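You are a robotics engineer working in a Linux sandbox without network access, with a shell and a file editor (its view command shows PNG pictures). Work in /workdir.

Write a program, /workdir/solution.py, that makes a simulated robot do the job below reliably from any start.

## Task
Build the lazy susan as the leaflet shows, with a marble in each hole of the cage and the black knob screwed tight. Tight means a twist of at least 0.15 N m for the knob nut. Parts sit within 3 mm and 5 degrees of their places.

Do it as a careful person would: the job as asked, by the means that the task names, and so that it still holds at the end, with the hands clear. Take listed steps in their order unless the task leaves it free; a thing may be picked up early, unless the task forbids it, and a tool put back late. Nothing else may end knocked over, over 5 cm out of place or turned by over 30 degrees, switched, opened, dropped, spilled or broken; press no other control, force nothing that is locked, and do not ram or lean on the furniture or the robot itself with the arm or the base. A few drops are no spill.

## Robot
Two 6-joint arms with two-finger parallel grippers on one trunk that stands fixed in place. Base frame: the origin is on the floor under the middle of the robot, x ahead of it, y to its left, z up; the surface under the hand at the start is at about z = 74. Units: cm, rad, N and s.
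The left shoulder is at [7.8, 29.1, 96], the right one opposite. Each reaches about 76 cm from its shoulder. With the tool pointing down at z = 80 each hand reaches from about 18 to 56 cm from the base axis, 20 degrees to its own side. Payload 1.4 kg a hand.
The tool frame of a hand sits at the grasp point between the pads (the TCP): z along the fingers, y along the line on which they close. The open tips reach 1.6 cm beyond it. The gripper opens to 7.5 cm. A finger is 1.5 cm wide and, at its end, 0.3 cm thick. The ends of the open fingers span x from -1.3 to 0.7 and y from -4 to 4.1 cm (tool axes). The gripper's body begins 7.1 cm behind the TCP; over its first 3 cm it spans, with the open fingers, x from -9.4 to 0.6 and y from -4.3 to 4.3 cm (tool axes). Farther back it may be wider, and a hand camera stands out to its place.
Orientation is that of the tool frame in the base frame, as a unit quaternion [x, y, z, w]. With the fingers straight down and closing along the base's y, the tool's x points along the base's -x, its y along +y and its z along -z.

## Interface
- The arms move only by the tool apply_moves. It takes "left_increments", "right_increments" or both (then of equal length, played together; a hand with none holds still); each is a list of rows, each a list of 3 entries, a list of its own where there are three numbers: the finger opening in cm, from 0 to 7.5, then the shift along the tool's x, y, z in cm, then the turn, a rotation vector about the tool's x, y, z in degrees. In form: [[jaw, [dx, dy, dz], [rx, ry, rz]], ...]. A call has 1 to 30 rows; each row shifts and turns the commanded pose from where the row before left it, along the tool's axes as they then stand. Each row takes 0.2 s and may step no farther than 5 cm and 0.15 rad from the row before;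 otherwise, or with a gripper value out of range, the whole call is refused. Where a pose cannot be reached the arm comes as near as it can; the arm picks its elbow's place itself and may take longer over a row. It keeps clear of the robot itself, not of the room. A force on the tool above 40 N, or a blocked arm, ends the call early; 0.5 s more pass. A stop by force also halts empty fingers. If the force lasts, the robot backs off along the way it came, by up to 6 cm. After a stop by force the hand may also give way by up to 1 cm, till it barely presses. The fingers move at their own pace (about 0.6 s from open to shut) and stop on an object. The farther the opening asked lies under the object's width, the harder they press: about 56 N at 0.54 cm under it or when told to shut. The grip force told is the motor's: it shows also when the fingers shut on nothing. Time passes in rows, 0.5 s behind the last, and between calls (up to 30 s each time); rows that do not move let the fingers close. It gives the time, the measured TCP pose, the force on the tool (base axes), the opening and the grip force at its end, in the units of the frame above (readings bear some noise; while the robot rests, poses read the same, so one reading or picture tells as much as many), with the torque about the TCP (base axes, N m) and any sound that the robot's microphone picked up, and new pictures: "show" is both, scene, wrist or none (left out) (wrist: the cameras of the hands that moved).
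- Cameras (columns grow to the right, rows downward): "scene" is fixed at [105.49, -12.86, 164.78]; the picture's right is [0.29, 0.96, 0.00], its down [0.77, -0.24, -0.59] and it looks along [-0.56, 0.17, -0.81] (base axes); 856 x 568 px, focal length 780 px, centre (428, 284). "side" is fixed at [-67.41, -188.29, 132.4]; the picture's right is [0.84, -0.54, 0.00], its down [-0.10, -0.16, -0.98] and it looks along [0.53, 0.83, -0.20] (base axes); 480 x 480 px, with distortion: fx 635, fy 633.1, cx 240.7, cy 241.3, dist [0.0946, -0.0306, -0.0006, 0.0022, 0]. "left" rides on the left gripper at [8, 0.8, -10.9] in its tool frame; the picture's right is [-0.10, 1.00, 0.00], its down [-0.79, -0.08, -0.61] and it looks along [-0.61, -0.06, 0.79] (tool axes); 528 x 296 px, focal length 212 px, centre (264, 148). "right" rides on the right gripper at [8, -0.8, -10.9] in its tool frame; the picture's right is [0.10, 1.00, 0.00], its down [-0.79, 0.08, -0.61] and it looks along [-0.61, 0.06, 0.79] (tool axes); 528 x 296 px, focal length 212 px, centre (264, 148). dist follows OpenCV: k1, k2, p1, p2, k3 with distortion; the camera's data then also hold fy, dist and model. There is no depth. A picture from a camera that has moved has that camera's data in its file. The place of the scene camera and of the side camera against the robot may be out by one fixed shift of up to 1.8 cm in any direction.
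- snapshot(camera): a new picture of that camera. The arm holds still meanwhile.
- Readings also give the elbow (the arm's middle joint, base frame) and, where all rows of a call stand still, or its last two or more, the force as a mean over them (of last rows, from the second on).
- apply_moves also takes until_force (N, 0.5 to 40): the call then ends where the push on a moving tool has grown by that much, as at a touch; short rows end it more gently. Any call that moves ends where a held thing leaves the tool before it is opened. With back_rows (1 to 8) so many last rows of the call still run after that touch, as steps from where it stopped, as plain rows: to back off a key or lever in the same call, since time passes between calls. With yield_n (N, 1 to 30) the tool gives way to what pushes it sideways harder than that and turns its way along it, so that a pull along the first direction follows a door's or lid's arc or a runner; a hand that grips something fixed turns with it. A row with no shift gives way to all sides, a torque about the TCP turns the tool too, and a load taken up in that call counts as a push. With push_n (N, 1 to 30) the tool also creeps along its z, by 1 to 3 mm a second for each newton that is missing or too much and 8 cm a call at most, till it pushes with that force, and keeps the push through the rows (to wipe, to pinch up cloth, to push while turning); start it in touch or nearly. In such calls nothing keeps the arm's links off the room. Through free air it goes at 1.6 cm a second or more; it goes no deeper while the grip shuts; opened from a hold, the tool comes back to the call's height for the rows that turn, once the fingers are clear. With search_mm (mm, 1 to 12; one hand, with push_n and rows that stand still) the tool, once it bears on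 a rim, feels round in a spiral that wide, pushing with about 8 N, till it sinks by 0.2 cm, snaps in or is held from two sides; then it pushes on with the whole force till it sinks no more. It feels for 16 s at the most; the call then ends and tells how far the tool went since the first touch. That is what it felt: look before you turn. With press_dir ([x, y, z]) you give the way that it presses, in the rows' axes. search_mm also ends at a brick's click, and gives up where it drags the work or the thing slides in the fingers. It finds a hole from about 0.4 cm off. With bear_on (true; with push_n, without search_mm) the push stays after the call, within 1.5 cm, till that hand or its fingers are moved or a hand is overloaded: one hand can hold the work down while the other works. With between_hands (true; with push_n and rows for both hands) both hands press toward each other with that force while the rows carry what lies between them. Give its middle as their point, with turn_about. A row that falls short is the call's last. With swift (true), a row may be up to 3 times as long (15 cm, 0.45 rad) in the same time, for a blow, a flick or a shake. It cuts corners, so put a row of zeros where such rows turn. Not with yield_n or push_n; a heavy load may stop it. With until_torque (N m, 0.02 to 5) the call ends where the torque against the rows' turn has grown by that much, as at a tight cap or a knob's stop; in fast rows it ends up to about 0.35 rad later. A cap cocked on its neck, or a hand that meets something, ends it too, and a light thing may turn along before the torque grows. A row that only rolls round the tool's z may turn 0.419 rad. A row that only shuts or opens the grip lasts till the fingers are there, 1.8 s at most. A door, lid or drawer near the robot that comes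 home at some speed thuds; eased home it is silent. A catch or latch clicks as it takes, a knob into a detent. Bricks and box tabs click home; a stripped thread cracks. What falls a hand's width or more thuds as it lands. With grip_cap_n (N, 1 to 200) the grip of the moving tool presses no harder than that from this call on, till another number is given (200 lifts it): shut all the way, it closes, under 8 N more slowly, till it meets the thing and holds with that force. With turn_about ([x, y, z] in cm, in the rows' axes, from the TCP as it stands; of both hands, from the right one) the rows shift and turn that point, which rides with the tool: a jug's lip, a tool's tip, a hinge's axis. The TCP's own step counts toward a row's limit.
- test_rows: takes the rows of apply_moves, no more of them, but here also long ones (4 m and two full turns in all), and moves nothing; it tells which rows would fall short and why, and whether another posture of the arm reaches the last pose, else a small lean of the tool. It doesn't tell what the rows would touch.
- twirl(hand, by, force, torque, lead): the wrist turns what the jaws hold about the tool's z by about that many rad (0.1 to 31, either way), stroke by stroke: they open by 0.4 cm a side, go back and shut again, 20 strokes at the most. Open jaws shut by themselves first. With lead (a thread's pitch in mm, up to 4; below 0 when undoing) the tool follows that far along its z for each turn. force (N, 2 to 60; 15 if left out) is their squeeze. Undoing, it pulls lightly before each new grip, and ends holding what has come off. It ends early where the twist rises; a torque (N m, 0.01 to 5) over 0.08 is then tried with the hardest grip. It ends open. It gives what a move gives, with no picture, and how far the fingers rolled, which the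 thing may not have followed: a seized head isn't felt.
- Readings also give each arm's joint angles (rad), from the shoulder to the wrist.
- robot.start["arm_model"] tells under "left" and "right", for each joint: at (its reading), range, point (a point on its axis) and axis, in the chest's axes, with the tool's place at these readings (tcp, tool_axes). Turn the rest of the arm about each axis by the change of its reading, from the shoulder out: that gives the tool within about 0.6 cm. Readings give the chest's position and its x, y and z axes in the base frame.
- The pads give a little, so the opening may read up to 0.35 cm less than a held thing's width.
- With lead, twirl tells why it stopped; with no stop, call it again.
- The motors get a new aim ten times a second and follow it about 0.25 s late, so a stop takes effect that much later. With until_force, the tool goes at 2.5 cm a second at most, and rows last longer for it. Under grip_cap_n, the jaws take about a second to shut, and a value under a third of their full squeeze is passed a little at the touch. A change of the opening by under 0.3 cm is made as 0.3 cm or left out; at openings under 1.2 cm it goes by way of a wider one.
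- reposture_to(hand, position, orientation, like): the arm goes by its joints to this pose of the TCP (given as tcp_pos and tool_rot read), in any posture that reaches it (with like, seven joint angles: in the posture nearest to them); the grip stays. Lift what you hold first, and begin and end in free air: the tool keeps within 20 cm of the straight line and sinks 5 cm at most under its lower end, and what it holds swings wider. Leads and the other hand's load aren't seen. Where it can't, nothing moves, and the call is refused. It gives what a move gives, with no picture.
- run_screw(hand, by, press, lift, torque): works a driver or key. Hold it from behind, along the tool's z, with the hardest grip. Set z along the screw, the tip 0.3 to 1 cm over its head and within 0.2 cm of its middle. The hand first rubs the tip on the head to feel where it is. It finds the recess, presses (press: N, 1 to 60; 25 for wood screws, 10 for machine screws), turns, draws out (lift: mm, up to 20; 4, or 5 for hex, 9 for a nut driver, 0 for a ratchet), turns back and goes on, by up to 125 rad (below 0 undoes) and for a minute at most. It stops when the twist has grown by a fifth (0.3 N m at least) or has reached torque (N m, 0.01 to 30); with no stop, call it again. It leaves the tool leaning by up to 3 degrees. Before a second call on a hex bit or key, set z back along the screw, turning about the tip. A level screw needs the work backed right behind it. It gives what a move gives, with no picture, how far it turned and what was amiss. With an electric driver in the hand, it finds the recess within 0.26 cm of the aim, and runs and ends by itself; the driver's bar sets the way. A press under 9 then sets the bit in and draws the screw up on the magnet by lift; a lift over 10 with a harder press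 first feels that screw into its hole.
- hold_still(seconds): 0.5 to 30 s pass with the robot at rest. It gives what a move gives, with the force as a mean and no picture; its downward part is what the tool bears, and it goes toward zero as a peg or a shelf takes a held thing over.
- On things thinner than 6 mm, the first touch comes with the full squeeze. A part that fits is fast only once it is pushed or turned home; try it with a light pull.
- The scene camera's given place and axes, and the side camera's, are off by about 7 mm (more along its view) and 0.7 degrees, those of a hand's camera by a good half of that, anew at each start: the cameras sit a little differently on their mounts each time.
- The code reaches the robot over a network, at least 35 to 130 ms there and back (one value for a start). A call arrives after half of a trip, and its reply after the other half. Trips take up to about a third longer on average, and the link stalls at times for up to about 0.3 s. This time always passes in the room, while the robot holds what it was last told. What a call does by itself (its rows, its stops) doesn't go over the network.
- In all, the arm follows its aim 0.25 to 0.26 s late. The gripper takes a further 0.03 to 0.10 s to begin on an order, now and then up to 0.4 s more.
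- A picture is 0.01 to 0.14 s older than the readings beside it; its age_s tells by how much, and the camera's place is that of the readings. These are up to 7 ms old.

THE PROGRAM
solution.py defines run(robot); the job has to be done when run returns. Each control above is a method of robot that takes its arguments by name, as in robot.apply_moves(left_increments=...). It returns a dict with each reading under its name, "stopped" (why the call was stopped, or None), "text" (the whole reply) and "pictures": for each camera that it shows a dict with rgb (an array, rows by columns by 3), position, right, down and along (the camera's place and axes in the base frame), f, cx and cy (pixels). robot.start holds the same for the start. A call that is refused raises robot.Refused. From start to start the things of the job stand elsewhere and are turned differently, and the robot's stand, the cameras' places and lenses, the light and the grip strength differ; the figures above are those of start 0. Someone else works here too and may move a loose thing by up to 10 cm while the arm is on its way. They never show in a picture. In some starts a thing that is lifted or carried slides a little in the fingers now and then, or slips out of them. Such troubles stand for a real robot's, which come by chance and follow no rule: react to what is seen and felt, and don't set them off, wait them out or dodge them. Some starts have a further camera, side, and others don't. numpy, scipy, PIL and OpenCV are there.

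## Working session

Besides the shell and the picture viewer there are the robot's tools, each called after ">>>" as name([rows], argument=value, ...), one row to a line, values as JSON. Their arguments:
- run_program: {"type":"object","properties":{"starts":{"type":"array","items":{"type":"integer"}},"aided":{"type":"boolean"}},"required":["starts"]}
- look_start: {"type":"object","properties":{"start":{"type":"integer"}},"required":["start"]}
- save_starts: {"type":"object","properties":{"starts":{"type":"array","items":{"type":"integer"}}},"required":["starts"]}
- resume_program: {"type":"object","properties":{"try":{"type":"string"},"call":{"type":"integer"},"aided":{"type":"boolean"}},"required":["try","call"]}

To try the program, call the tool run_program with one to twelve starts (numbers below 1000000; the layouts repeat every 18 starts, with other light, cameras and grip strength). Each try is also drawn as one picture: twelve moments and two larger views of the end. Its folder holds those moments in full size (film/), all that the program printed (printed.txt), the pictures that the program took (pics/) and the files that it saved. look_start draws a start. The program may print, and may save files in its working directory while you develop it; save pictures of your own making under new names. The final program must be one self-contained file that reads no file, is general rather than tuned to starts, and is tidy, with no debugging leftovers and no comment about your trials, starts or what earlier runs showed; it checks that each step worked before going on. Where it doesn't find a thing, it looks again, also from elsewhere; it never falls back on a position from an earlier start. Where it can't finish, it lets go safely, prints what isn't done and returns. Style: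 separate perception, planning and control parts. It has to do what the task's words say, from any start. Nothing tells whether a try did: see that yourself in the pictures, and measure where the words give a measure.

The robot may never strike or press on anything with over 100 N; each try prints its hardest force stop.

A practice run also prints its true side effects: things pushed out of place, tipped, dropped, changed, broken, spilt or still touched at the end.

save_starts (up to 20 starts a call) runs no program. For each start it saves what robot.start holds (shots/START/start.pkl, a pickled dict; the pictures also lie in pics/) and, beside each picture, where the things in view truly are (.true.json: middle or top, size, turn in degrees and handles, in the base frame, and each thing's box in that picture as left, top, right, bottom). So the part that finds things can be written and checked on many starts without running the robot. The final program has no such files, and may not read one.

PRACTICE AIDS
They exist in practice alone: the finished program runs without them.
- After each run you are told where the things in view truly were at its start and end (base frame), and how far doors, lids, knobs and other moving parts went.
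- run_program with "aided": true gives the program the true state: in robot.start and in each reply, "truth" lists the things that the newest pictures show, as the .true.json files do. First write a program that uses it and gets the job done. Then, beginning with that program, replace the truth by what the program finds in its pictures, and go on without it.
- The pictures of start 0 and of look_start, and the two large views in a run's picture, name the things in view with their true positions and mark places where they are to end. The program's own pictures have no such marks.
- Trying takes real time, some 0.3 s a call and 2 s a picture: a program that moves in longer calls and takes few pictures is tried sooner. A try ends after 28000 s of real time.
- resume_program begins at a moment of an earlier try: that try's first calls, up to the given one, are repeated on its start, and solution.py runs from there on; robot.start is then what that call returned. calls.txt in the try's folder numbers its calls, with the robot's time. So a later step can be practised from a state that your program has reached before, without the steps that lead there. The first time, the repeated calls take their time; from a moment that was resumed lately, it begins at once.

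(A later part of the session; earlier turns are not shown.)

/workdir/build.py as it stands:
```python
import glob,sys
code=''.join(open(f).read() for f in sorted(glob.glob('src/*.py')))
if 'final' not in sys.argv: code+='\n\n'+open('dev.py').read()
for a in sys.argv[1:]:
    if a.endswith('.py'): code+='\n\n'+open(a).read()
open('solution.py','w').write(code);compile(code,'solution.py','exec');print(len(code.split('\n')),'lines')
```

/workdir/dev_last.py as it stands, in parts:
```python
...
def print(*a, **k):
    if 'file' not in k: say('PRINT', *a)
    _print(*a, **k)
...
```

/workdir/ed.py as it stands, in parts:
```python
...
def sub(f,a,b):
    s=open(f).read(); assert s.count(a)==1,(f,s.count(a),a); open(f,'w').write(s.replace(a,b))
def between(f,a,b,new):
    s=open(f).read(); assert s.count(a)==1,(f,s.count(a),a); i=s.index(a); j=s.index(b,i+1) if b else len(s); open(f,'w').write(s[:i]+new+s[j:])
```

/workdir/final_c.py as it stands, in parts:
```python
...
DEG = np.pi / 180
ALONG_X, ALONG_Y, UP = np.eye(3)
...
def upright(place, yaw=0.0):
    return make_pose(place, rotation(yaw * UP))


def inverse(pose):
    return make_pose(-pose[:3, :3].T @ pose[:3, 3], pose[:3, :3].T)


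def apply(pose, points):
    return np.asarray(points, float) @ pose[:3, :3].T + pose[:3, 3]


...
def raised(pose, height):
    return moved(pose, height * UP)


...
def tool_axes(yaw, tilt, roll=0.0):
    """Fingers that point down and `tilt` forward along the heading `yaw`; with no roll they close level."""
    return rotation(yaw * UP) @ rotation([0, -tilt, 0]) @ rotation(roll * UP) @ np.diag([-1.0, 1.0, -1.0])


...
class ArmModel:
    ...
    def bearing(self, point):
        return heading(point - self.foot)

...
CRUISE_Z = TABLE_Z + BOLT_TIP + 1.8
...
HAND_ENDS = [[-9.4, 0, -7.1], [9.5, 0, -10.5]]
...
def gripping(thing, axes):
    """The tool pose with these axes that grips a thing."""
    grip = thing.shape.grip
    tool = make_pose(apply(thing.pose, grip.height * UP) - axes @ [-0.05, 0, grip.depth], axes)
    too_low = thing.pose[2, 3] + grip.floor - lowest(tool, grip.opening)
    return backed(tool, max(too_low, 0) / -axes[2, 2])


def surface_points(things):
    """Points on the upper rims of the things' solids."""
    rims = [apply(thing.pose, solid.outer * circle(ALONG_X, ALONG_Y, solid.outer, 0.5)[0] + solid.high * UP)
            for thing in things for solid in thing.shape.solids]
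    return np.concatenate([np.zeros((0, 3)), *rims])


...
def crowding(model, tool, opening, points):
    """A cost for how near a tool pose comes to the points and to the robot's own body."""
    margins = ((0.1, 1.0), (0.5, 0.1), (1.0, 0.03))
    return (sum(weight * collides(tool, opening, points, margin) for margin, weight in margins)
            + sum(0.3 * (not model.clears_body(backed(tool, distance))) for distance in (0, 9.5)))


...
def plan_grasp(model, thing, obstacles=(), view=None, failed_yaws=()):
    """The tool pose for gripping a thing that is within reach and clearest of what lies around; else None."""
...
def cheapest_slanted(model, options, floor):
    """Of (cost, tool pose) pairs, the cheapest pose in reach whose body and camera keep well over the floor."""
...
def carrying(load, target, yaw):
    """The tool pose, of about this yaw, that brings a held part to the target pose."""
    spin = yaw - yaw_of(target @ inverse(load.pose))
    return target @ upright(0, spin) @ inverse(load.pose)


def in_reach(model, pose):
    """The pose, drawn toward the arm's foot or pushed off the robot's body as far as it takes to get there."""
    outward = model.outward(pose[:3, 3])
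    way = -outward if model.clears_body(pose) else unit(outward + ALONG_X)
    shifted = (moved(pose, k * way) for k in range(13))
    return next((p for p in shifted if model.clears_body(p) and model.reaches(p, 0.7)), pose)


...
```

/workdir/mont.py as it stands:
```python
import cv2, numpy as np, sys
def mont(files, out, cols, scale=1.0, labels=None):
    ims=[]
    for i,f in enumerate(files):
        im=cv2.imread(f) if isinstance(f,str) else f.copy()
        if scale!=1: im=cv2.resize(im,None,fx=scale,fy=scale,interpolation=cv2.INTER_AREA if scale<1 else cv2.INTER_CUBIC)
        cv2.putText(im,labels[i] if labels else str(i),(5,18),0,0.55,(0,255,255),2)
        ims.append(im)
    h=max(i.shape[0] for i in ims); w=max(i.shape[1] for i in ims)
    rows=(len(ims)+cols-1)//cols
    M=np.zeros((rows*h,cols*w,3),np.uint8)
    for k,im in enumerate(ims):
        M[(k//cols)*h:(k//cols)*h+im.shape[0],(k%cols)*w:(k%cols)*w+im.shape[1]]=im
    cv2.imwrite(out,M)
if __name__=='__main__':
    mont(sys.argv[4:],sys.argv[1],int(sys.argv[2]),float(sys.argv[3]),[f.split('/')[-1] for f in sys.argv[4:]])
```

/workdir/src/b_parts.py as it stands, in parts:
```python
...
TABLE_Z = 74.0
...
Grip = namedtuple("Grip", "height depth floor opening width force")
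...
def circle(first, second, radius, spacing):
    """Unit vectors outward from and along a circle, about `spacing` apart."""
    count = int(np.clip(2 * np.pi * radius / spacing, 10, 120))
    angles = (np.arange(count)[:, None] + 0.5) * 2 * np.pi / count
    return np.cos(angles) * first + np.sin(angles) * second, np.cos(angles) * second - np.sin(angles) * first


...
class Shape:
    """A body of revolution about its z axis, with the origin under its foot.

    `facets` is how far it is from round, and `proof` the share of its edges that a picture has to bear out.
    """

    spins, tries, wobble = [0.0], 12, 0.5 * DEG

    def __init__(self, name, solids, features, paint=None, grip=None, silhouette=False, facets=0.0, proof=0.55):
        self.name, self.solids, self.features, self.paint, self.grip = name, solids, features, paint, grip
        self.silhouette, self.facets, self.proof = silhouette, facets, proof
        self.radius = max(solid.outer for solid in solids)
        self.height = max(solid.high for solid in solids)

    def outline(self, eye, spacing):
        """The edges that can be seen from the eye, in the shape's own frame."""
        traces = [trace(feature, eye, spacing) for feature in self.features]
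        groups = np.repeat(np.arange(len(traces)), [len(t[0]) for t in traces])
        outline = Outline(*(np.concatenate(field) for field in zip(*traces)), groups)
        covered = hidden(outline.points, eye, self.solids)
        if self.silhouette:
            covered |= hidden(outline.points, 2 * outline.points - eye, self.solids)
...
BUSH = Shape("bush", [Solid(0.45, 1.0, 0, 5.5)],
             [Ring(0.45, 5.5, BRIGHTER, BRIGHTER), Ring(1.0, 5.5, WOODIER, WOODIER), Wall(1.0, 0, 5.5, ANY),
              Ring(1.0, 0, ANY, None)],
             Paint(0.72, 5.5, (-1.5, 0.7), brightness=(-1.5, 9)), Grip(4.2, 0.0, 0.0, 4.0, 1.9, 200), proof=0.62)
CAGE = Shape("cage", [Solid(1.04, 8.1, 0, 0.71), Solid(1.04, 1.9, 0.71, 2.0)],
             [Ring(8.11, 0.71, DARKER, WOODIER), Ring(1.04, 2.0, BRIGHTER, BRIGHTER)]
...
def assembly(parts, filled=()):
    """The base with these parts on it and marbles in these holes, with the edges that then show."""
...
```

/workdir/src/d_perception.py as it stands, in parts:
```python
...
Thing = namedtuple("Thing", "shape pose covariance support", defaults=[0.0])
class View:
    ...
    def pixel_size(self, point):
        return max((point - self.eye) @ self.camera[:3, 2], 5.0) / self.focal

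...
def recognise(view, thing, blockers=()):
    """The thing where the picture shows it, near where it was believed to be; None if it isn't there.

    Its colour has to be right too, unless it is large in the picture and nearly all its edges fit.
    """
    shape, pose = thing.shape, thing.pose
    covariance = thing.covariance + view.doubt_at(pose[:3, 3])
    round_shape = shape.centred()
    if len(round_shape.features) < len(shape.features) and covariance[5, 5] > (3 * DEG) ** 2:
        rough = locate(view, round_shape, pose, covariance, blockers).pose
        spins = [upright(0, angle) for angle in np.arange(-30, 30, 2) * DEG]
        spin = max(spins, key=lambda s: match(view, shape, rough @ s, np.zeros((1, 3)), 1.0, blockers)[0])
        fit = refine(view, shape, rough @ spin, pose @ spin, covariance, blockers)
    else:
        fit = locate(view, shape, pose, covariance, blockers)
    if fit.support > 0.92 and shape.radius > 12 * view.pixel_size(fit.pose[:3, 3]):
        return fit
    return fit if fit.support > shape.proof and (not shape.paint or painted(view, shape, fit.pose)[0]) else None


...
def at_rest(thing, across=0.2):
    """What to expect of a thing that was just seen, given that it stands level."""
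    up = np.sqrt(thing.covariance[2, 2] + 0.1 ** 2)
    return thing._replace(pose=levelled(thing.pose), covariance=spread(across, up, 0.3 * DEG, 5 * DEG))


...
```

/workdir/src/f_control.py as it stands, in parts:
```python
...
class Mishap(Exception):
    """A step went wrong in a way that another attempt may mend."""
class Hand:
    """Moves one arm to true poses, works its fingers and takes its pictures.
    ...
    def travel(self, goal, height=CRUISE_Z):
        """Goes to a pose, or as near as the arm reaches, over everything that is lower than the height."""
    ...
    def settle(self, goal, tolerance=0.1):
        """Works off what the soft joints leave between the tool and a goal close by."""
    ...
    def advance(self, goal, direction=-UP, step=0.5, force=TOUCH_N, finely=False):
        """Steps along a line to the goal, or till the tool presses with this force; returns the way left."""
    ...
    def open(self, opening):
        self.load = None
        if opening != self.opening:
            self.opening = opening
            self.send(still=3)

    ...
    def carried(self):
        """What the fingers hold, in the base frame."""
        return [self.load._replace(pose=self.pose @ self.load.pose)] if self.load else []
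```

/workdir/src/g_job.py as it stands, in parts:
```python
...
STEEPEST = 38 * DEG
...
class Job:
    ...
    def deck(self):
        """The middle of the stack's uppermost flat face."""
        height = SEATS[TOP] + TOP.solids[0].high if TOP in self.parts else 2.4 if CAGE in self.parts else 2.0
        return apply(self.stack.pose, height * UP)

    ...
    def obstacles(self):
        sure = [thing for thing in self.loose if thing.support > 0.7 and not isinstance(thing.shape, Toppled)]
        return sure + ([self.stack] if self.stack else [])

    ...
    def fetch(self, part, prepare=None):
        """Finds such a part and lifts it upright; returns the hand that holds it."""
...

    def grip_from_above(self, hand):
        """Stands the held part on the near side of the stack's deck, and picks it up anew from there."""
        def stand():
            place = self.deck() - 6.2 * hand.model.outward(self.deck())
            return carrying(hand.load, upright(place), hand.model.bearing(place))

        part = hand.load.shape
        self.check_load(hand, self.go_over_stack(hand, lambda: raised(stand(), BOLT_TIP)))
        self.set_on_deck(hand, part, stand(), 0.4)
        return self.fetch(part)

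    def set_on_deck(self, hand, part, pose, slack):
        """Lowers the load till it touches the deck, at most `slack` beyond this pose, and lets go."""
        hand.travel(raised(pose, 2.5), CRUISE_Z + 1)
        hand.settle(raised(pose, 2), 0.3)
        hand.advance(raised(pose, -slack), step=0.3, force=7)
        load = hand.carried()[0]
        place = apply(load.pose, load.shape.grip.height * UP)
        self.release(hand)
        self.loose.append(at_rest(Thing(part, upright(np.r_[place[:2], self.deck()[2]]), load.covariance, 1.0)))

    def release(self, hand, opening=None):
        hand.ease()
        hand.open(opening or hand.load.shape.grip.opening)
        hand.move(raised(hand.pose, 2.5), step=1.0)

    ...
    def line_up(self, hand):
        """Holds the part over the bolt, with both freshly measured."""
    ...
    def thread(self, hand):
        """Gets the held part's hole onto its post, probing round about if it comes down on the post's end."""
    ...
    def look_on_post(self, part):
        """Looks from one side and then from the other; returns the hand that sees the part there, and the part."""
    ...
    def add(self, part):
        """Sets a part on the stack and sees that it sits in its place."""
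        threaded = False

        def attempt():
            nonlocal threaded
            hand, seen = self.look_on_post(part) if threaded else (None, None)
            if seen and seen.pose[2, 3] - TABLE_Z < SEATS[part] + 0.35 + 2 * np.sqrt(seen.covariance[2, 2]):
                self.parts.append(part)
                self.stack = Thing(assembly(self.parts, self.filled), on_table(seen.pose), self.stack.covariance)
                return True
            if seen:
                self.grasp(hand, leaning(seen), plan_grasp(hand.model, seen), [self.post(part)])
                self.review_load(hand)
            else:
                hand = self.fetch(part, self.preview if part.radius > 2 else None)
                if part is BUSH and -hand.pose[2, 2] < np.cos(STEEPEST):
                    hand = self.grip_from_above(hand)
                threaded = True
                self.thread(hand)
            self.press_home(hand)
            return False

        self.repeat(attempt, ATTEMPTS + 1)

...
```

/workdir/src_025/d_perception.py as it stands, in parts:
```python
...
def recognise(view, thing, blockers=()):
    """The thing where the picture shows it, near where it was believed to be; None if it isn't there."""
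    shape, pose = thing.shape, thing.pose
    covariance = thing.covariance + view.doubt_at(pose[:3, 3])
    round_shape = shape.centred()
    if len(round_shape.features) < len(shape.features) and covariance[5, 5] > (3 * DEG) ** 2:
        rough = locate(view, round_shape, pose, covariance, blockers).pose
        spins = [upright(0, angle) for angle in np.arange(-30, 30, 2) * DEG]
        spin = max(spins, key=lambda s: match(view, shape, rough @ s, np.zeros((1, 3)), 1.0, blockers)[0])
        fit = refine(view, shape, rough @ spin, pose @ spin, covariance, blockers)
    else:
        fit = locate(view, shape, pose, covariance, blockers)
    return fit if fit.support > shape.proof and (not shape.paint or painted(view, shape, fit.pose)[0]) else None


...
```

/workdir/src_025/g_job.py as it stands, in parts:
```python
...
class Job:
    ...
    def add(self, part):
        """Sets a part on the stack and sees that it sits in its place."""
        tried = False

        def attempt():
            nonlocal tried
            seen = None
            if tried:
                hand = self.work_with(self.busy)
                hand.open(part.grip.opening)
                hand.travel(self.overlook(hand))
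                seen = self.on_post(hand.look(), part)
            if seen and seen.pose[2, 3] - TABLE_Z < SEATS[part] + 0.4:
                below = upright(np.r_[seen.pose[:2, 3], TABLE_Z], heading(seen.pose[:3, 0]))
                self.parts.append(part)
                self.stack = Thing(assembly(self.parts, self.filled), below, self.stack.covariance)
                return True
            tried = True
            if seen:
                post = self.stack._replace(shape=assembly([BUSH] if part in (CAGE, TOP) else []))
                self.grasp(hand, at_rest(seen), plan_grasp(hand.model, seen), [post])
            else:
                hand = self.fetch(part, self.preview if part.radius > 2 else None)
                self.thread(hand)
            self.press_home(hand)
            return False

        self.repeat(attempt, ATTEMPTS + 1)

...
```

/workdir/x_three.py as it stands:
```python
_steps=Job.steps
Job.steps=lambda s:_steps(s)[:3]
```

```bash
cd /workdir; cat ed.py; cp -r src src_054; cat > /tmp/e.py <<'E'
from ed import *
sub(B,'''    `facets` is how far it is from round, and `proof` the share of its edges that a picture has to bear out.
    """

    spins, tries, wobble = [0.0], 12, 0.5 * DEG

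    def __init__(self, name, solids, features, paint=None, grip=None, silhouette=False, facets=0.0, proof=0.55):
        self.name, self.solids, self.features, self.paint, self.grip = name, solids, features, paint, grip
        self.silhouette, self.facets, self.proof = silhouette, facets, proof
''','''    `facets` is how far it is from round, and `proof` the share of its edges that a picture has to bear out.
    From near by, the share `full_proof` is enough whatever its colour.
    """

    spins, tries, wobble = [0.0], 12, 0.5 * DEG

    def __init__(self, name, solids, features, paint=None, grip=None, silhouette=False, facets=0.0, proof=0.55,
                 full_proof=0.92):
        self.name, self.solids, self.features, self.paint, self.grip = name, solids, features, paint, grip
        self.silhouette, self.facets, self.proof, self.full_proof = silhouette, facets, proof, full_proof
''')
sub(B,'''Grip(4.2, 0.0, 0.0, 4.0, 1.9, 200), proof=0.62)''','''Grip(4.2, 0.0, 0.0, 4.0, 1.9, 200),
             proof=0.62, full_proof=0.78)''')
sub(D,'''    """The thing where the picture shows it, near where it was believed to be; None if it isn't there.

    Its colour has to be right too, unless it is large in the picture and nearly all its edges fit.
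    """''','''    """The thing where the picture shows it, near where it was believed to be; None if it isn't there."""''')
sub(D,'''    if fit.support > 0.92 and shape.radius > 12 * view.pixel_size(fit.pose[:3, 3]):''','''    if fit.support > shape.full_proof and max(shape.radius, shape.height / 3) > 12 * view.pixel_size(fit.pose[:3, 3]):''')
sub(E,'''def in_reach(model, pose):''','''def plan_stand(model, load, deck, obstacles):
    """The tool pose that stands an upright load on a deck, beside the bolt; None if there is no room."""
    outward, points, options = model.outward(deck), surface_points(obstacles), []
    for way in circle(ALONG_X, ALONG_Y, 1, 0.3)[0]:
        place = deck + 6.2 * way
        tool = carrying(load, upright(place), model.bearing(place))
        options.append((abs(way @ outward - 0.3) + crowding(model, tool, load.shape.grip.opening, points), tool))
    return cheapest_slanted(model, options, TABLE_Z + 1)


def in_reach(model, pose):''')
between(G,'    def grip_from_above(self, hand):','    def release(self, hand, opening=None):','''    def grip_from_above(self, hand):
        """Stands the held part on the stack's deck, if there is room, and picks it up anew from there."""
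        part = hand.load.shape
        self.line_up(hand)
        pose = plan_stand(hand.model, hand.load, self.deck(), self.obstacles())
        if pose is None:
            return hand
        self.set_on_deck(hand, part, pose, 0.4)
        return self.fetch(part)

    def set_on_deck(self, hand, part, pose, slack):
        """Lowers the load till it touches the deck, at most `slack` beyond this pose, and lets go."""
        hand.travel(raised(pose, 2.5), CRUISE_Z + 1)
        hand.settle(raised(pose, 2), 0.3)
        if hand.advance(raised(pose, -slack), step=0.3, force=7) > 2 * slack + 0.5:
            raise Mishap(f"the {part.name} didn't get down to the deck")
        load = hand.carried()[0]
        place = apply(load.pose, load.shape.grip.height * UP)
        self.release(hand)
        self.loose.append(at_rest(Thing(part, upright(np.r_[place[:2], self.deck()[2]]), load.covariance, 1.0)))

''')
E
python /tmp/e.py 2>&1 || PYTHONPATH=. python /tmp/e.py; diff -r src src_054 | head -90
```

```text
A,B,C,D,E,F,G=['src/'+n for n in ('a_geometry.py','b_parts.py','c_arm.py','d_perception.py','e_planning.py','f_control.py','g_job.py')]
def sub(f,a,b):
    s=open(f).read(); assert s.count(a)==1,(f,s.count(a),a); open(f,'w').write(s.replace(a,b))
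def between(f,a,b,new):
    s=open(f).read(); assert s.count(a)==1,(f,s.count(a),a); i=s.index(a); j=s.index(b,i+1) if b else len(s); open(f,'w').write(s[:i]+new+s[j:])
diff -r src/b_parts.py src_054/b_parts.py
86d85
<     From near by, the share `full_proof` is enough whatever its colour.
91,92c90
<     def __init__(self, name, solids, features, paint=None, grip=None, silhouette=False, facets=0.0, proof=0.55,
<                  full_proof=0.92):
---
>     def __init__(self, name, solids, features, paint=None, grip=None, silhouette=False, facets=0.0, proof=0.55):
94c92
<         self.silhouette, self.facets, self.proof, self.full_proof = silhouette, facets, proof, full_proof
---
>         self.silhouette, self.facets, self.proof = silhouette, facets, proof
153,154c151
<              Paint(0.72, 5.5, (-1.5, 0.7), brightness=(-1.5, 9)), Grip(4.2, 0.0, 0.0, 4.0, 1.9, 200),
<              proof=0.62, full_proof=0.78)
---
>              Paint(0.72, 5.5, (-1.5, 0.7), brightness=(-1.5, 9)), Grip(4.2, 0.0, 0.0, 4.0, 1.9, 200), proof=0.62)
diff -r src/d_perception.py src_054/d_perception.py
198c198,201
<     """The thing where the picture shows it, near where it was believed to be; None if it isn't there."""
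---
>     """The thing where the picture shows it, near where it was believed to be; None if it isn't there.
> 
>     Its colour has to be right too, unless it is large in the picture and nearly all its edges fit.
>     """
209c212
<     if fit.support > shape.full_proof and max(shape.radius, shape.height / 3) > 12 * view.pixel_size(fit.pose[:3, 3]):
---
>     if fit.support > 0.92 and shape.radius > 12 * view.pixel_size(fit.pose[:3, 3]):
diff -r src/e_planning.py src_054/e_planning.py
151,160d150
< def plan_stand(model, load, deck, obstacles):
<     """The tool pose that stands an upright load on a deck, beside the bolt; None if there is no room."""
<     outward, points, options = model.outward(deck), surface_points(obstacles), []
<     for way in circle(ALONG_X, ALONG_Y, 1, 0.3)[0]:
<         place = deck + 6.2 * way
<         tool = carrying(load, upright(place), model.bearing(place))
<         options.append((abs(way @ outward - 0.3) + crowding(model, tool, load.shape.grip.opening, points), tool))
<     return cheapest_slanted(model, options, TABLE_Z + 1)
< 
< 
diff -r src/g_job.py src_054/g_job.py
334c334,338
<         """Stands the held part on the stack's deck, if there is room, and picks it up anew from there."""
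---
>         """Stands the held part on the near side of the stack's deck, and picks it up anew from there."""
>         def stand():
>             place = self.deck() - 6.2 * hand.model.outward(self.deck())
>             return carrying(hand.load, upright(place), hand.model.bearing(place))
> 
336,340c340,341
<         self.line_up(hand)
<         pose = plan_stand(hand.model, hand.load, self.deck(), self.obstacles())
<         if pose is None:
<             return hand
<         self.set_on_deck(hand, part, pose, 0.4)
---
>         self.check_load(hand, self.go_over_stack(hand, lambda: raised(stand(), BOLT_TIP)))
>         self.set_on_deck(hand, part, stand(), 0.4)
347,348c348
<         if hand.advance(raised(pose, -slack), step=0.3, force=7) > 2 * slack + 0.5:
<             raise Mishap(f"the {part.name} didn't get down to the deck")
---
>         hand.advance(raised(pose, -slack), step=0.3, force=7)
```

```bash
cd /workdir; cat > /tmp/e.py <<'E'
from ed import *
sub(G,'''                if part is BUSH and -hand.pose[2, 2] < np.cos(STEEPEST):
                    hand = self.grip_from_above(hand)
                threaded = True
                self.thread(hand)
''','''                first, tried = not tried, True
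                if first and part is BUSH and -hand.pose[2, 2] < np.cos(STEEPEST):
                    hand = self.grip_from_above(hand)
                self.thread(hand)
''')
sub(G,'''        threaded = False

        def attempt():
            nonlocal threaded
            hand, seen = self.look_on_post(part) if threaded else (None, None)''','''        tried = False

        def attempt():
            nonlocal tried
            hand, seen = self.look_on_post(part) if tried else (None, None)''')
E
PYTHONPATH=. python /tmp/e.py; cat > t12.py <<'E'
from lv import *
st=pickle.load(open('shots/4/start.pkl','rb'))
class R: start=st
h=Hand(R,'right',{})
for tilt in (40,48):
  for site in [(30,-4),(30,-10),(30,8),(34,0),(38,-6),(29,12),(29,-12)]:
    th=Thing(BUSH,upright([65,-40,74.6]),None)
    g=gripping(th,tool_axes(0,tilt*DEG)); load=th._replace(pose=inverse(g)@th.pose)
    stack=Thing(assembly([]),upright([*site,74]),None)
    deck=apply(stack.pose,2*UP);t0=time.time()
    p=plan_stand(h.model,load,deck,[stack])
    if p is None: print(tilt,site,None);continue
    pl=(p@load.pose)[:3,3];way=(pl-deck)/6.2
    pk=plan_grasp(h.model,Thing(BUSH,upright(pl),None),[stack])
    print(tilt,site,'way',way[:2],'out %.2f'%(way@h.model.outward(deck)),'crowd',crowding(h.model,p,4,surface_points([stack])),'ends',apply(p,HAND_ENDS).round(0).tolist(),'repick tilt %.0f'%(np.arccos(-pk[2,2])/DEG),crowding(h.model,pk,4,surface_points([stack])),'%.1fs'%(time.time()-t0))
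E
python t12.py
```

```text
40 (30, -4) way [ 0.89 -0.45] out 0.27 crowd 0.0 ends [[38.0, -5.0, 92.0], [24.0, -15.0, 82.0]] repick tilt 0 0.0 0.0s
40 (30, -10) way [ 0.71 -0.71] out 0.09 crowd 0.0 ends [[37.0, -13.0, 92.0], [22.0, -21.0, 82.0]] repick tilt 0 0.0 0.0s
40 (30, 8) way [ 0.99 -0.16] out 0.40 crowd 0.03 ends [[38.0, 9.0, 92.0], [27.0, -4.0, 82.0]] repick tilt 4 0.0 0.1s
40 (34, 0) way [ 0.89 -0.45] out 0.28 crowd 0.0 ends [[42.0, -1.0, 92.0], [29.0, -12.0, 82.0]] repick tilt 0 0.0 0.0s
40 (38, -6) way [-0.45  0.89] out 0.17 crowd 0.0 ends [[37.0, 1.0, 92.0], [25.0, -10.0, 82.0]] repick tilt 0 0.0 0.0s
40 (29, 12) way [ 0.99 -0.16] out 0.34 crowd 0.03 ends [[37.0, 13.0, 92.0], [27.0, -0.0, 82.0]] repick tilt 12 0.0 0.1s
40 (29, -12) way [ 0.99 -0.16] out 0.68 crowd 0.13 ends [[37.0, -12.0, 92.0], [23.0, -20.0, 82.0]] repick tilt 0 0.0 0.1s
48 (30, -4) way [ 0.89 -0.45] out 0.27 crowd 0.0 ends [[36.0, -6.0, 92.0], [24.0, -16.0, 80.0]] repick tilt 0 0.0 0.0s
48 (30, -10) way [ 0.89 -0.45] out 0.39 crowd 0.13 ends [[36.0, -12.0, 92.0], [23.0, -20.0, 80.0]] repick tilt 0 0.0 0.0s
48 (30, 8) way [ 0.99 -0.16] out 0.40 crowd 0.03 ends [[37.0, 8.0, 92.0], [27.0, -4.0, 80.0]] repick tilt 4 0.0 0.1s
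48 (34, 0) way [ 0.89 -0.45] out 0.28 crowd 0.0 ends [[40.0, -2.0, 92.0], [28.0, -12.0, 80.0]] repick tilt 0 0.0 0.0s
48 (38, -6) way [-0.45  0.89] out 0.17 crowd 0.0 ends [[36.0, 0.0, 92.0], [25.0, -11.0, 80.0]] repick tilt 0 0.0 0.0s
48 (29, 12) way [ 0.99 -0.16] out 0.34 crowd 0.03 ends [[36.0, 12.0, 92.0], [27.0, -1.0, 80.0]] repick tilt 12 0.0 0.1s
48 (29, -12) way [0.99 0.16] out 0.87 crowd 0.13 ends [[36.0, -10.0, 92.0], [23.0, -19.0, 80.0]] repick tilt 0 0.0 0.0s
```

```bash
cd /workdir; cat > /tmp/e.py <<'E'
from ed import *
sub(E,'''        options.append((abs(way @ outward - 0.3) + crowding(model, tool, load.shape.grip.opening, points), tool))
''','''        cost = 0.1 * abs(way @ outward - 0.3)
        options.append((cost + crowding(model, tool, load.shape.grip.opening, points), tool))
''')
E
PYTHONPATH=. python /tmp/e.py; python t12.py; python build.py x_three.py
```

```text
40 (30, -4) way [ 0.89 -0.45] out 0.27 crowd 0.0 ends [[38.0, -5.0, 92.0], [24.0, -15.0, 82.0]] repick tilt 0 0.0 0.0s
40 (30, -10) way [ 0.71 -0.71] out 0.09 crowd 0.0 ends [[37.0, -13.0, 92.0], [22.0, -21.0, 82.0]] repick tilt 0 0.0 0.0s
40 (30, 8) way [ 0.89 -0.45] out 0.09 crowd 0.0 ends [[37.0, 7.0, 92.0], [26.0, -6.0, 82.0]] repick tilt 0 0.0 0.0s
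40 (34, 0) way [ 0.89 -0.45] out 0.28 crowd 0.0 ends [[42.0, -1.0, 92.0], [29.0, -12.0, 82.0]] repick tilt 0 0.0 0.0s
40 (38, -6) way [-0.45  0.89] out 0.17 crowd 0.0 ends [[37.0, 1.0, 92.0], [25.0, -10.0, 82.0]] repick tilt 0 0.0 0.0s
40 (29, 12) way [ 0.89 -0.45] out 0.03 crowd 0.0 ends [[36.0, 11.0, 92.0], [26.0, -2.0, 82.0]] repick tilt 8 0.0 0.1s
40 (29, -12) way [0.99 0.16] out 0.87 crowd 0.0 ends [[37.0, -10.0, 92.0], [23.0, -19.0, 82.0]] repick tilt 0 0.0 0.1s
48 (30, -4) way [ 0.89 -0.45] out 0.27 crowd 0.0 ends [[36.0, -6.0, 92.0], [24.0, -16.0, 80.0]] repick tilt 0 0.0 0.0s
48 (30, -10) way [0.89 0.45] out 0.98 crowd 0.03 ends [[36.0, -7.0, 92.0], [24.0, -16.0, 80.0]] repick tilt 0 0.0 0.1s
48 (30, 8) way [ 0.89 -0.45] out 0.09 crowd 0.0 ends [[36.0, 6.0, 92.0], [26.0, -6.0, 80.0]] repick tilt 0 0.0 0.0s
48 (34, 0) way [ 0.89 -0.45] out 0.28 crowd 0.0 ends [[40.0, -2.0, 92.0], [28.0, -12.0, 80.0]] repick tilt 0 0.0 0.0s
48 (38, -6) way [-0.45  0.89] out 0.17 crowd 0.0 ends [[36.0, 0.0, 92.0], [25.0, -11.0, 80.0]] repick tilt 0 0.0 0.0s
48 (29, 12) way [ 0.89 -0.45] out 0.03 crowd 0.0 ends [[35.0, 10.0, 92.0], [26.0, -2.0, 80.0]] repick tilt 8 0.0 0.1s
48 (29, -12) way [0.89 0.45] out 0.98 crowd 0.03 ends [[35.0, -9.0, 92.0], [23.0, -18.0, 80.0]] repick tilt 0 0.0 0.0s
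2116 lines
```

>>> run_program(starts=[4028,7016,3025,4015,5009,7006], aided=true)

```text
start 4028: the program ran to its end; ended at 544 s after 323 calls; force stops 0; side effects: none; picture: runs/055_start4028/film.png
truly, at the start (base frame, cm): turntable base middle [54.3, -11.7, 78.8], turned -1.0 degrees; bush middle [65.5, -47.0, 77.3], turned -90.0 degrees; marble cage middle [62.0, -35.0, 75.6], turned -90.0 degrees; marble middle [39.4, -28.2, 75.1], turned -153.0 degrees; marble middle [48.7, -28.9, 76.2], turned 113.0 degrees; marble middle [32.5, -38.9, 75.1], turned -158.0 degrees; marble middle [39.6, -33.0, 75.1], turned 42.0 degrees; marble middle [48.2, -34.0, 76.2], turned -144.0 degrees; marble middle [32.4, -43.8, 75.1], turned -68.0 degrees; turntable top middle [52.5, 13.8, 76.2], turned -87.0 degrees; thick washer middle [58.0, -47.0, 75.0], turned -90.0 degrees; knob nut middle [47.4, -44.9, 76.6], turned -88.0 degrees; yellow t-shirt middle [51.7, -68.7, 76.3], its own corners (two of the hem, then the upper outer ends) [[53.7, -77.5, 74.2], [59.6, -70.5, 75.5], [60.5, -63.1, 75.1], [41.6, -72.1, 74.1]], the middle of its top edge [55.0, -57.9, 75.4], 24% lying open; turntable tray middle [52.5, 13.8, 74.7], turned -87.0 degrees; marble tray middle [56.5, -38.5, 75.0], turned -90.0 degrees
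truly, at the end (base frame, cm): turntable base middle [28.1, -3.0, 78.8], turned 0.0 degrees; bush middle [28.2, -2.9, 78.7], turned -28.0 degrees; marble cage middle [28.2, -2.9, 77.0], turned -36.0 degrees; marble middle [39.4, -28.2, 75.1], turned -153.0 degrees; marble middle [48.7, -28.9, 76.2], turned 113.0 degrees; marble middle [32.5, -38.9, 75.1], turned -158.0 degrees; marble middle [39.6, -33.0, 75.1], turned 42.0 degrees; marble middle [48.2, -34.0, 76.2], turned -144.0 degrees; marble middle [32.4, -43.8, 75.1], turned -68.0 degrees; turntable top middle [52.5, 13.8, 76.2], turned -87.0 degrees; thick washer middle [58.0, -47.0, 75.0], turned -90.0 degrees; knob nut middle [47.4, -44.9, 76.6], turned -88.0 degrees; marble tray middle [56.5, -38.5, 75.0], turned -90.0 degrees; turntable tray middle [52.5, 13.8, 74.7], turned -87.0 degrees
Trying again: the bush is no longer where it was.
Trying again: the bush is no longer where it was.
Trying again: the bush is no longer where it was.
The lazy susan is built.

start 7016: the program ran to its end; ended at 466 s after 303 calls; force stops 0; side effects: none; picture: runs/055_start7016/film.png
truly, at the start (base frame, cm): turntable base middle [54.3, -11.7, 78.8], turned -1.0 degrees; bush middle [65.5, -47.0, 77.3], turned -90.0 degrees; marble cage middle [62.0, -35.0, 75.6], turned -90.0 degrees; marble middle [39.4, -28.2, 75.1], turned -153.0 degrees; marble middle [48.7, -28.9, 76.2], turned 113.0 degrees; marble middle [32.5, -38.9, 75.1], turned -158.0 degrees; marble middle [39.6, -33.0, 75.1], turned 42.0 degrees; marble middle [48.2, -34.0, 76.2], turned -144.0 degrees; marble middle [32.4, -43.8, 75.1], turned -68.0 degrees; turntable top middle [52.5, 13.8, 76.2], turned -87.0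 degrees; thick washer middle [58.0, -47.0, 75.0], turned -90.0 degrees; knob nut middle [47.4, -44.9, 76.6], turned -88.0 degrees; marble tray middle [56.5, -38.5, 75.0], turned -90.0 degrees; turntable tray middle [52.5, 13.8, 74.7], turned -87.0 degrees
truly, at the end (base frame, cm): turntable base middle [28.3, -4.3, 78.8], turned -1.0 degrees; bush middle [28.3, -4.3, 78.7], turned -23.0 degrees; marble cage middle [28.4, -4.3, 77.0], turned -37.0 degrees; marble middle [39.4, -28.2, 75.1], turned -153.0 degrees; marble middle [48.7, -28.9, 76.2], turned 113.0 degrees; marble middle [32.5, -38.9, 75.1], turned -158.0 degrees; marble middle [39.6, -33.0, 75.1], turned 42.0 degrees; marble middle [48.2, -34.0, 76.2], turned -144.0 degrees; marble middle [32.4, -43.8, 75.1], turned -68.0 degrees; turntable top middle [52.5, 13.8, 76.2], turned -87.0 degrees; thick washer middle [58.0, -47.0, 75.0], turned -90.0 degrees; knob nut middle [47.4, -44.9, 76.6], turned -88.0 degrees; marble tray middle [56.5, -38.5, 75.0], turned -90.0 degrees; turntable tray middle [52.5, 13.8, 74.7], turned -87.0 degrees
The lazy susan is built.

start 3025: the program ran to its end; ended at 537 s after 313 calls; force stops 0; side effects: none; picture: runs/055_start3025/film.png
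truly, at the start (base frame, cm): turntable base middle [57.0, -15.5, 78.8], turned -13.0 degrees; bush middle [65.5, -52.0, 77.3], turned -90.0 degrees; marble cage middle [62.0, -40.0, 75.6], turned -90.0 degrees; marble middle [46.5, -34.7, 76.2], turned 140.0 degrees; marble middle [50.5, -39.8, 75.9], turned 180.0 degrees; marble middle [26.8, -47.5, 75.1], turned -53.0 degrees; marble middle [39.6, -31.2, 75.1], turned 158.0 degrees; marble middle [27.0, -34.2, 75.1], turned 49.0 degrees; marble middle [45.6, -46.5, 76.2], turned 98.0 degrees; turntable top middle [54.4, 12.7, 76.2], turned -94.0 degrees; thick washer middle [58.0, -52.0, 75.0], turned -90.0 degrees; knob nut middle [41.5, -57.1, 76.0], turned 119.0 degrees; turntable tray middle [54.4, 12.7, 74.7], turned -94.0 degrees; marble tray middle [56.5, -43.5, 75.0], turned -90.0 degrees
truly, at the end (base frame, cm): turntable base middle [30.4, -5.6, 78.8], turned -13.0 degrees; bush middle [30.3, -5.6, 78.7], turned -30.0 degrees; marble cage middle [30.4, -5.5, 77.0], turned -30.0 degrees; marble middle [46.5, -34.7, 76.2], turned 140.0 degrees; marble middle [50.5, -39.8, 75.9], turned 180.0 degrees; marble middle [26.8, -47.5, 75.1], turned -53.0 degrees; marble middle [39.6, -31.2, 75.1], turned 158.0 degrees; marble middle [27.0, -34.2, 75.1], turned 49.0 degrees; marble middle [45.6, -46.5, 76.2], turned 98.0 degrees; turntable top middle [54.4, 12.7, 76.2], turned -94.0 degrees; thick washer middle [58.0, -52.0, 75.0], turned -90.0 degrees; knob nut middle [41.5, -57.1, 76.0], turned 119.0 degrees; marble tray middle [56.5, -43.5, 75.0], turned -90.0 degrees; turntable tray middle [54.4, 12.7, 74.7], turned -94.0 degrees
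Trying again: the cage slipped out of the fingers.
The lazy susan is built.

start 4015: the program ran to its end; ended at 459 s after 273 calls; force stops 0; side effects: none; picture: runs/055_start4015/film.png
truly, at the start (base frame, cm): turntable base middle [57.0, -15.5, 78.8], turned -13.0 degrees; bush middle [65.5, -52.0, 77.3], turned -90.0 degrees; marble cage middle [62.0, -40.0, 75.6], turned -90.0 degrees; marble middle [46.5, -34.7, 76.2], turned 140.0 degrees; marble middle [50.5, -39.8, 75.9], turned 180.0 degrees; marble middle [26.8, -47.5, 75.1], turned -53.0 degrees; marble middle [39.6, -31.2, 75.1], turned 158.0 degrees; marble middle [27.0, -34.2, 75.1], turned 49.0 degrees; marble middle [45.6, -46.5, 76.2], turned 98.0 degrees; turntable top middle [54.4, 12.7, 76.2], turned -94.0 degrees; thick washer middle [58.0, -52.0, 75.0], turned -90.0 degrees; knob nut middle [41.5, -57.1, 76.0], turned 119.0 degrees; turntable tray middle [54.4, 12.7, 74.7], turned -94.0 degrees; marble tray middle [56.5, -43.5, 75.0], turned -90.0 degrees; yellow t-shirt middle [51.7, -73.7, 76.3], its own corners (two of the hem, then the upper outer ends) [[53.7, -82.5, 74.2], [59.6, -75.5, 75.5], [60.5, -68.1, 75.1], [41.6, -77.1, 74.1]], the middle of its top edge [55.0, -62.9, 75.4], 24% lying open
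truly, at the end (base frame, cm): turntable base middle [30.5, -5.4, 78.8], turned -13.0 degrees; bush middle [30.6, -5.3, 78.7], turned -27.0 degrees; marble cage middle [30.6, -5.3, 77.0], turned -33.0 degrees; marble middle [46.5, -34.7, 76.2], turned 140.0 degrees; marble middle [50.5, -39.8, 75.9], turned 180.0 degrees; marble middle [26.8, -47.5, 75.1], turned -53.0 degrees; marble middle [39.6, -31.2, 75.1], turned 158.0 degrees; marble middle [27.0, -34.2, 75.1], turned 49.0 degrees; marble middle [45.6, -46.5, 76.2], turned 98.0 degrees; turntable top middle [54.4, 12.7, 76.2], turned -94.0 degrees; thick washer middle [58.0, -52.0, 75.0], turned -90.0 degrees; knob nut middle [41.5, -57.1, 76.0], turned 119.0 degrees; marble tray middle [56.5, -43.5, 75.0], turned -90.0 degrees; turntable tray middle [54.4, 12.7, 74.7], turned -94.0 degrees
The lazy susan is built.

start 5009: the program ran to its end; ended at 479 s after 304 calls; force stops 0; side effects: none; picture: runs/055_start5009/film.png
truly, at the start (base frame, cm): turntable base middle [50.6, -5.1, 78.8], turned 15.0 degrees; bush middle [65.5, -47.0, 77.3], turned -90.0 degrees; marble cage middle [62.0, -35.0, 75.6], turned -90.0 degrees; marble middle [39.6, -36.8, 75.1], turned 2.0 degrees; marble middle [50.5, -34.8, 75.9], turned 180.0 degrees; marble middle [52.1, -47.8, 75.7], turned -16.0 degrees; marble middle [40.2, -31.6, 75.1], turned -56.0 degrees; marble middle [50.9, -28.6, 76.2], turned -11.0 degrees; marble middle [45.8, -48.2, 75.7], turned -53.0 degrees; turntable top middle [54.7, 23.6, 76.2], turned -94.0 degrees; thick washer middle [58.0, -47.0, 75.0], turned -90.0 degrees; knob nut middle [23.6, -38.8, 76.0], turned 166.0 degrees; marble tray middle [56.5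, -38.5, 75.0], turned -90.0 degrees; turntable tray middle [54.7, 23.6, 74.7], turned -94.0 degrees
truly, at the end (base frame, cm): turntable base middle [30.0, 1.7, 78.8], turned 15.0 degrees; bush middle [30.1, 1.8, 78.7], turned -22.0 degrees; marble cage middle [30.1, 1.8, 77.0], turned -31.0 degrees; marble middle [39.6, -36.8, 75.1], turned 2.0 degrees; marble middle [50.5, -34.8, 75.9], turned 180.0 degrees; marble middle [52.1, -47.8, 75.7], turned -16.0 degrees; marble middle [40.2, -31.6, 75.1], turned -56.0 degrees; marble middle [50.9, -28.6, 76.2], turned -11.0 degrees; marble middle [45.8, -48.2, 75.7], turned -53.0 degrees; turntable top middle [54.7, 23.6, 76.2], turned -94.0 degrees; thick washer middle [58.0, -47.0, 75.0], turned -90.0 degrees; knob nut middle [23.6, -38.8, 76.0], turned 166.0 degrees; marble tray middle [56.5, -38.5, 75.0], turned -90.0 degrees; turntable tray middle [54.7, 23.6, 74.7], turned -94.0 degrees
The lazy susan is built.

start 7006: the program ran to its end; ended at 494 s after 295 calls; force stops 0; side effects: none; picture: runs/055_start7006/film.png
truly, at the start (base frame, cm): turntable base middle [57.5, -4.9, 78.8], turned -87.0 degrees; bush middle [65.5, -42.0, 77.3], turned -90.0 degrees; marble cage middle [62.0, -30.0, 75.6], turned -90.0 degrees; marble middle [50.5, -25.0, 75.9], turned 180.0 degrees; marble middle [50.5, -29.8, 75.9], turned 180.0 degrees; marble middle [31.3, -34.4, 75.1], turned -133.0 degrees; marble middle [39.7, -28.3, 75.1], turned 171.0 degrees; marble middle [45.7, -25.0, 75.9], turned 17.0 degrees; marble middle [48.2, -47.4, 75.1], turned 77.0 degrees; turntable top middle [54.9, 27.2, 76.2], turned -84.0 degrees; thick washer middle [58.0, -42.0, 75.0], turned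 -90.0 degrees; knob nut middle [43.9, -39.1, 76.6], turned -5.0 degrees; yellow t-shirt middle [51.7, -63.7, 76.3], its own corners (two of the hem, then the upper outer ends) [[53.7, -72.5, 74.2], [59.6, -65.5, 75.5], [60.5, -58.1, 75.1], [41.6, -67.1, 74.1]], the middle of its top edge [55.0, -52.9, 75.4], 24% lying open; turntable tray middle [54.9, 27.2, 74.7], turned -84.0 degrees
truly, at the end (base frame, cm): turntable base middle [28.4, 2.7, 78.8], turned -86.0 degrees; bush middle [28.4, 2.8, 78.7], turned -35.0 degrees; marble cage middle [28.4, 2.8, 77.1], turned -37.0 degrees; marble middle [50.5, -25.0, 75.9], turned 180.0 degrees; marble middle [50.5, -29.8, 75.9], turned 180.0 degrees; marble middle [31.3, -34.4, 75.1], turned -133.0 degrees; marble middle [39.7, -28.3, 75.1], turned 171.0 degrees; marble middle [45.7, -25.0, 75.9], turned 17.0 degrees; marble middle [48.2, -47.4, 75.1], turned 77.0 degrees; turntable top middle [54.9, 27.2, 76.2], turned -84.0 degrees; thick washer middle [58.0, -42.0, 75.0], turned -90.0 degrees; knob nut middle [44.0, -39.1, 76.6], turned -5.0 degrees; marble tray middle [56.5, -33.5, 75.0], turned -90.0 degrees; turntable tray middle [54.9, 27.2, 74.7], turned -84.0 degrees
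Trying again: the cage slipped out of the fingers.
The lazy susan is built.
```

```bash
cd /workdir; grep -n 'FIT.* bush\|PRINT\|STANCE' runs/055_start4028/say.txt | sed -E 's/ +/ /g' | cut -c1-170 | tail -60
```

```text
391: 348.0 c179 FIT 60 recognise bush NONE
392: 348.0 c179 FIT 60 recognise bush [30.73 -2.35 77.86] sup 0.65 sd [0.08 0.09 0.17] err [-3.1 3.24 1.91] tilt 0/0.8 0.0s
393: 348.0 c179 FIT 60 recognise bush NONE
394: 348.0 c179 FIT 60 recognise bush NONE
395: 348.0 c179 FIT 60 recognise bush NONE
396: 348.0 c179 FIT 60 recognise bush NONE
397: 348.0 c179 FIT 60 recognise bush NONE
398: 348.0 c179 FIT 60 recognise bush NONE
402: 350.7 c181 FIT 61 recognise bush NONE
403: 350.7 c181 PRINT Trying again: the bush is no longer where it was.
410: 361.1 c186 FIT 62 recognise bush NONE
411: 361.1 c186 FIT 62 recognise bush NONE
412: 361.1 c186 FIT 62 recognise bush NONE
413: 361.1 c186 FIT 62 recognise bush NONE
414: 361.1 c186 FIT 62 recognise bush NONE
415: 361.1 c186 FIT 62 recognise bush NONE
416: 361.1 c186 FIT 62 recognise bush NONE
417: 361.1 c186 FIT 62 recognise bush NONE
418: 361.1 c186 FIT 62 recognise bush NONE
420: 361.1 c186 FIT 62 recognise bush NONE
421: 361.1 c186 FIT 62 recognise bush NONE
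422: 361.1 c186 FIT 62 recognise bush NONE
423: 361.1 c186 FIT 62 recognise bush NONE
424: 361.1 c186 FIT 62 recognise bush NONE
425: 361.1 c186 FIT 62 recognise bush NONE
426: 361.1 c186 FIT 62 recognise bush NONE
427: 361.1 c186 FIT 62 recognise bush NONE
428: 361.1 c186 FIT 62 recognise bush NONE
433: 369.2 c189 FIT 63 recognise bush NONE
434: 369.2 c189 FIT 63 recognise bush NONE
435: 369.2 c189 FIT 63 recognise bush NONE
436: 369.2 c189 FIT 63 recognise bush NONE
437: 369.2 c189 FIT 63 recognise bush NONE
438: 369.2 c189 FIT 63 recognise bush NONE
439: 369.2 c189 FIT 63 recognise bush NONE
440: 369.2 c189 FIT 63 recognise bush NONE
441: 369.2 c189 FIT 63 recognise bush NONE
443: 369.2 c189 FIT 63 recognise bush NONE
444: 369.2 c189 FIT 63 recognise bush NONE
445: 369.2 c189 FIT 63 recognise bush NONE
446: 369.2 c189 FIT 63 recognise bush NONE
447: 369.2 c189 FIT 63 recognise bush NONE
448: 369.2 c189 FIT 63 recognise bush NONE
449: 369.2 c189 FIT 63 recognise bush NONE
450: 369.2 c189 FIT 63 recognise bush NONE
451: 369.2 c189 FIT 63 recognise bush NONE
463: 386.3 c197 STANCE [64, 65, 66] bush at [35.84 -5.78 75.85] 0 [35.63 -5.65 76.13] hd -2 lean 1 sup 0.91 true [33.8, -5.6, 78.7] tilt 0 0.4s
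468: 391.8 c200 FIT 67 find_again bush [35.91 -5.75 75.69] sup 0.87 sd [0.05 0.04 0.18] err [ 2.12 -0.16 -0.26] tilt 0/0.3 0.0s
472: 394.7 c202 FIT 68 recognise bush [35.95 -5.73 75.84] sup 0.88 sd [0.04 0.04 0.11] err [ 2.14 -0.13 -0.11] tilt 0/0.4 0.0s
484: 407.5 c211 FIT 69 measure_load bush [29.74 -2.84 85.61] sup 0.93 sd [0.02 0.03 0.06] err [ 2.01 -0.07 0.06] tilt 0/0.8 moved [ 0.03 0.01 -0.1 ] [-0.11 -0.57 -0. ] 0.
521: 446.9 c246 FIT 70 recognise bush [30.21 -3.01 75.84] sup 0.86 sd [0.1 0.13 0.21] err [ 2.14 -0.03 -0.11] tilt 0/0.7 0.0s
522: 446.9 c246 FIT 70 recognise bush [30.15 -3.15 76.14] sup 0.83 sd [0.07 0.09 0.19] err [ 2.06 -0.18 0.19] tilt 0/0.6 0.0s
523: 446.9 c246 FIT 70 recognise bush [30.04 -3.29 76.46] sup 0.84 sd [0.07 0.09 0.19] err [ 1.94 -0.33 0.51] tilt 0/0.8 0.0s
524: 446.9 c246 FIT 70 recognise bush NONE
525: 446.9 c246 FIT 70 recognise bush NONE
526: 446.9 c246 FIT 70 recognise bush NONE
527: 446.9 c246 FIT 70 recognise bush NONE
528: 446.9 c246 FIT 70 recognise bush NONE
529: 446.9 c246 FIT 70 recognise bush NONE
630: 539.8 c322 PRINT The lazy susan is built.
```

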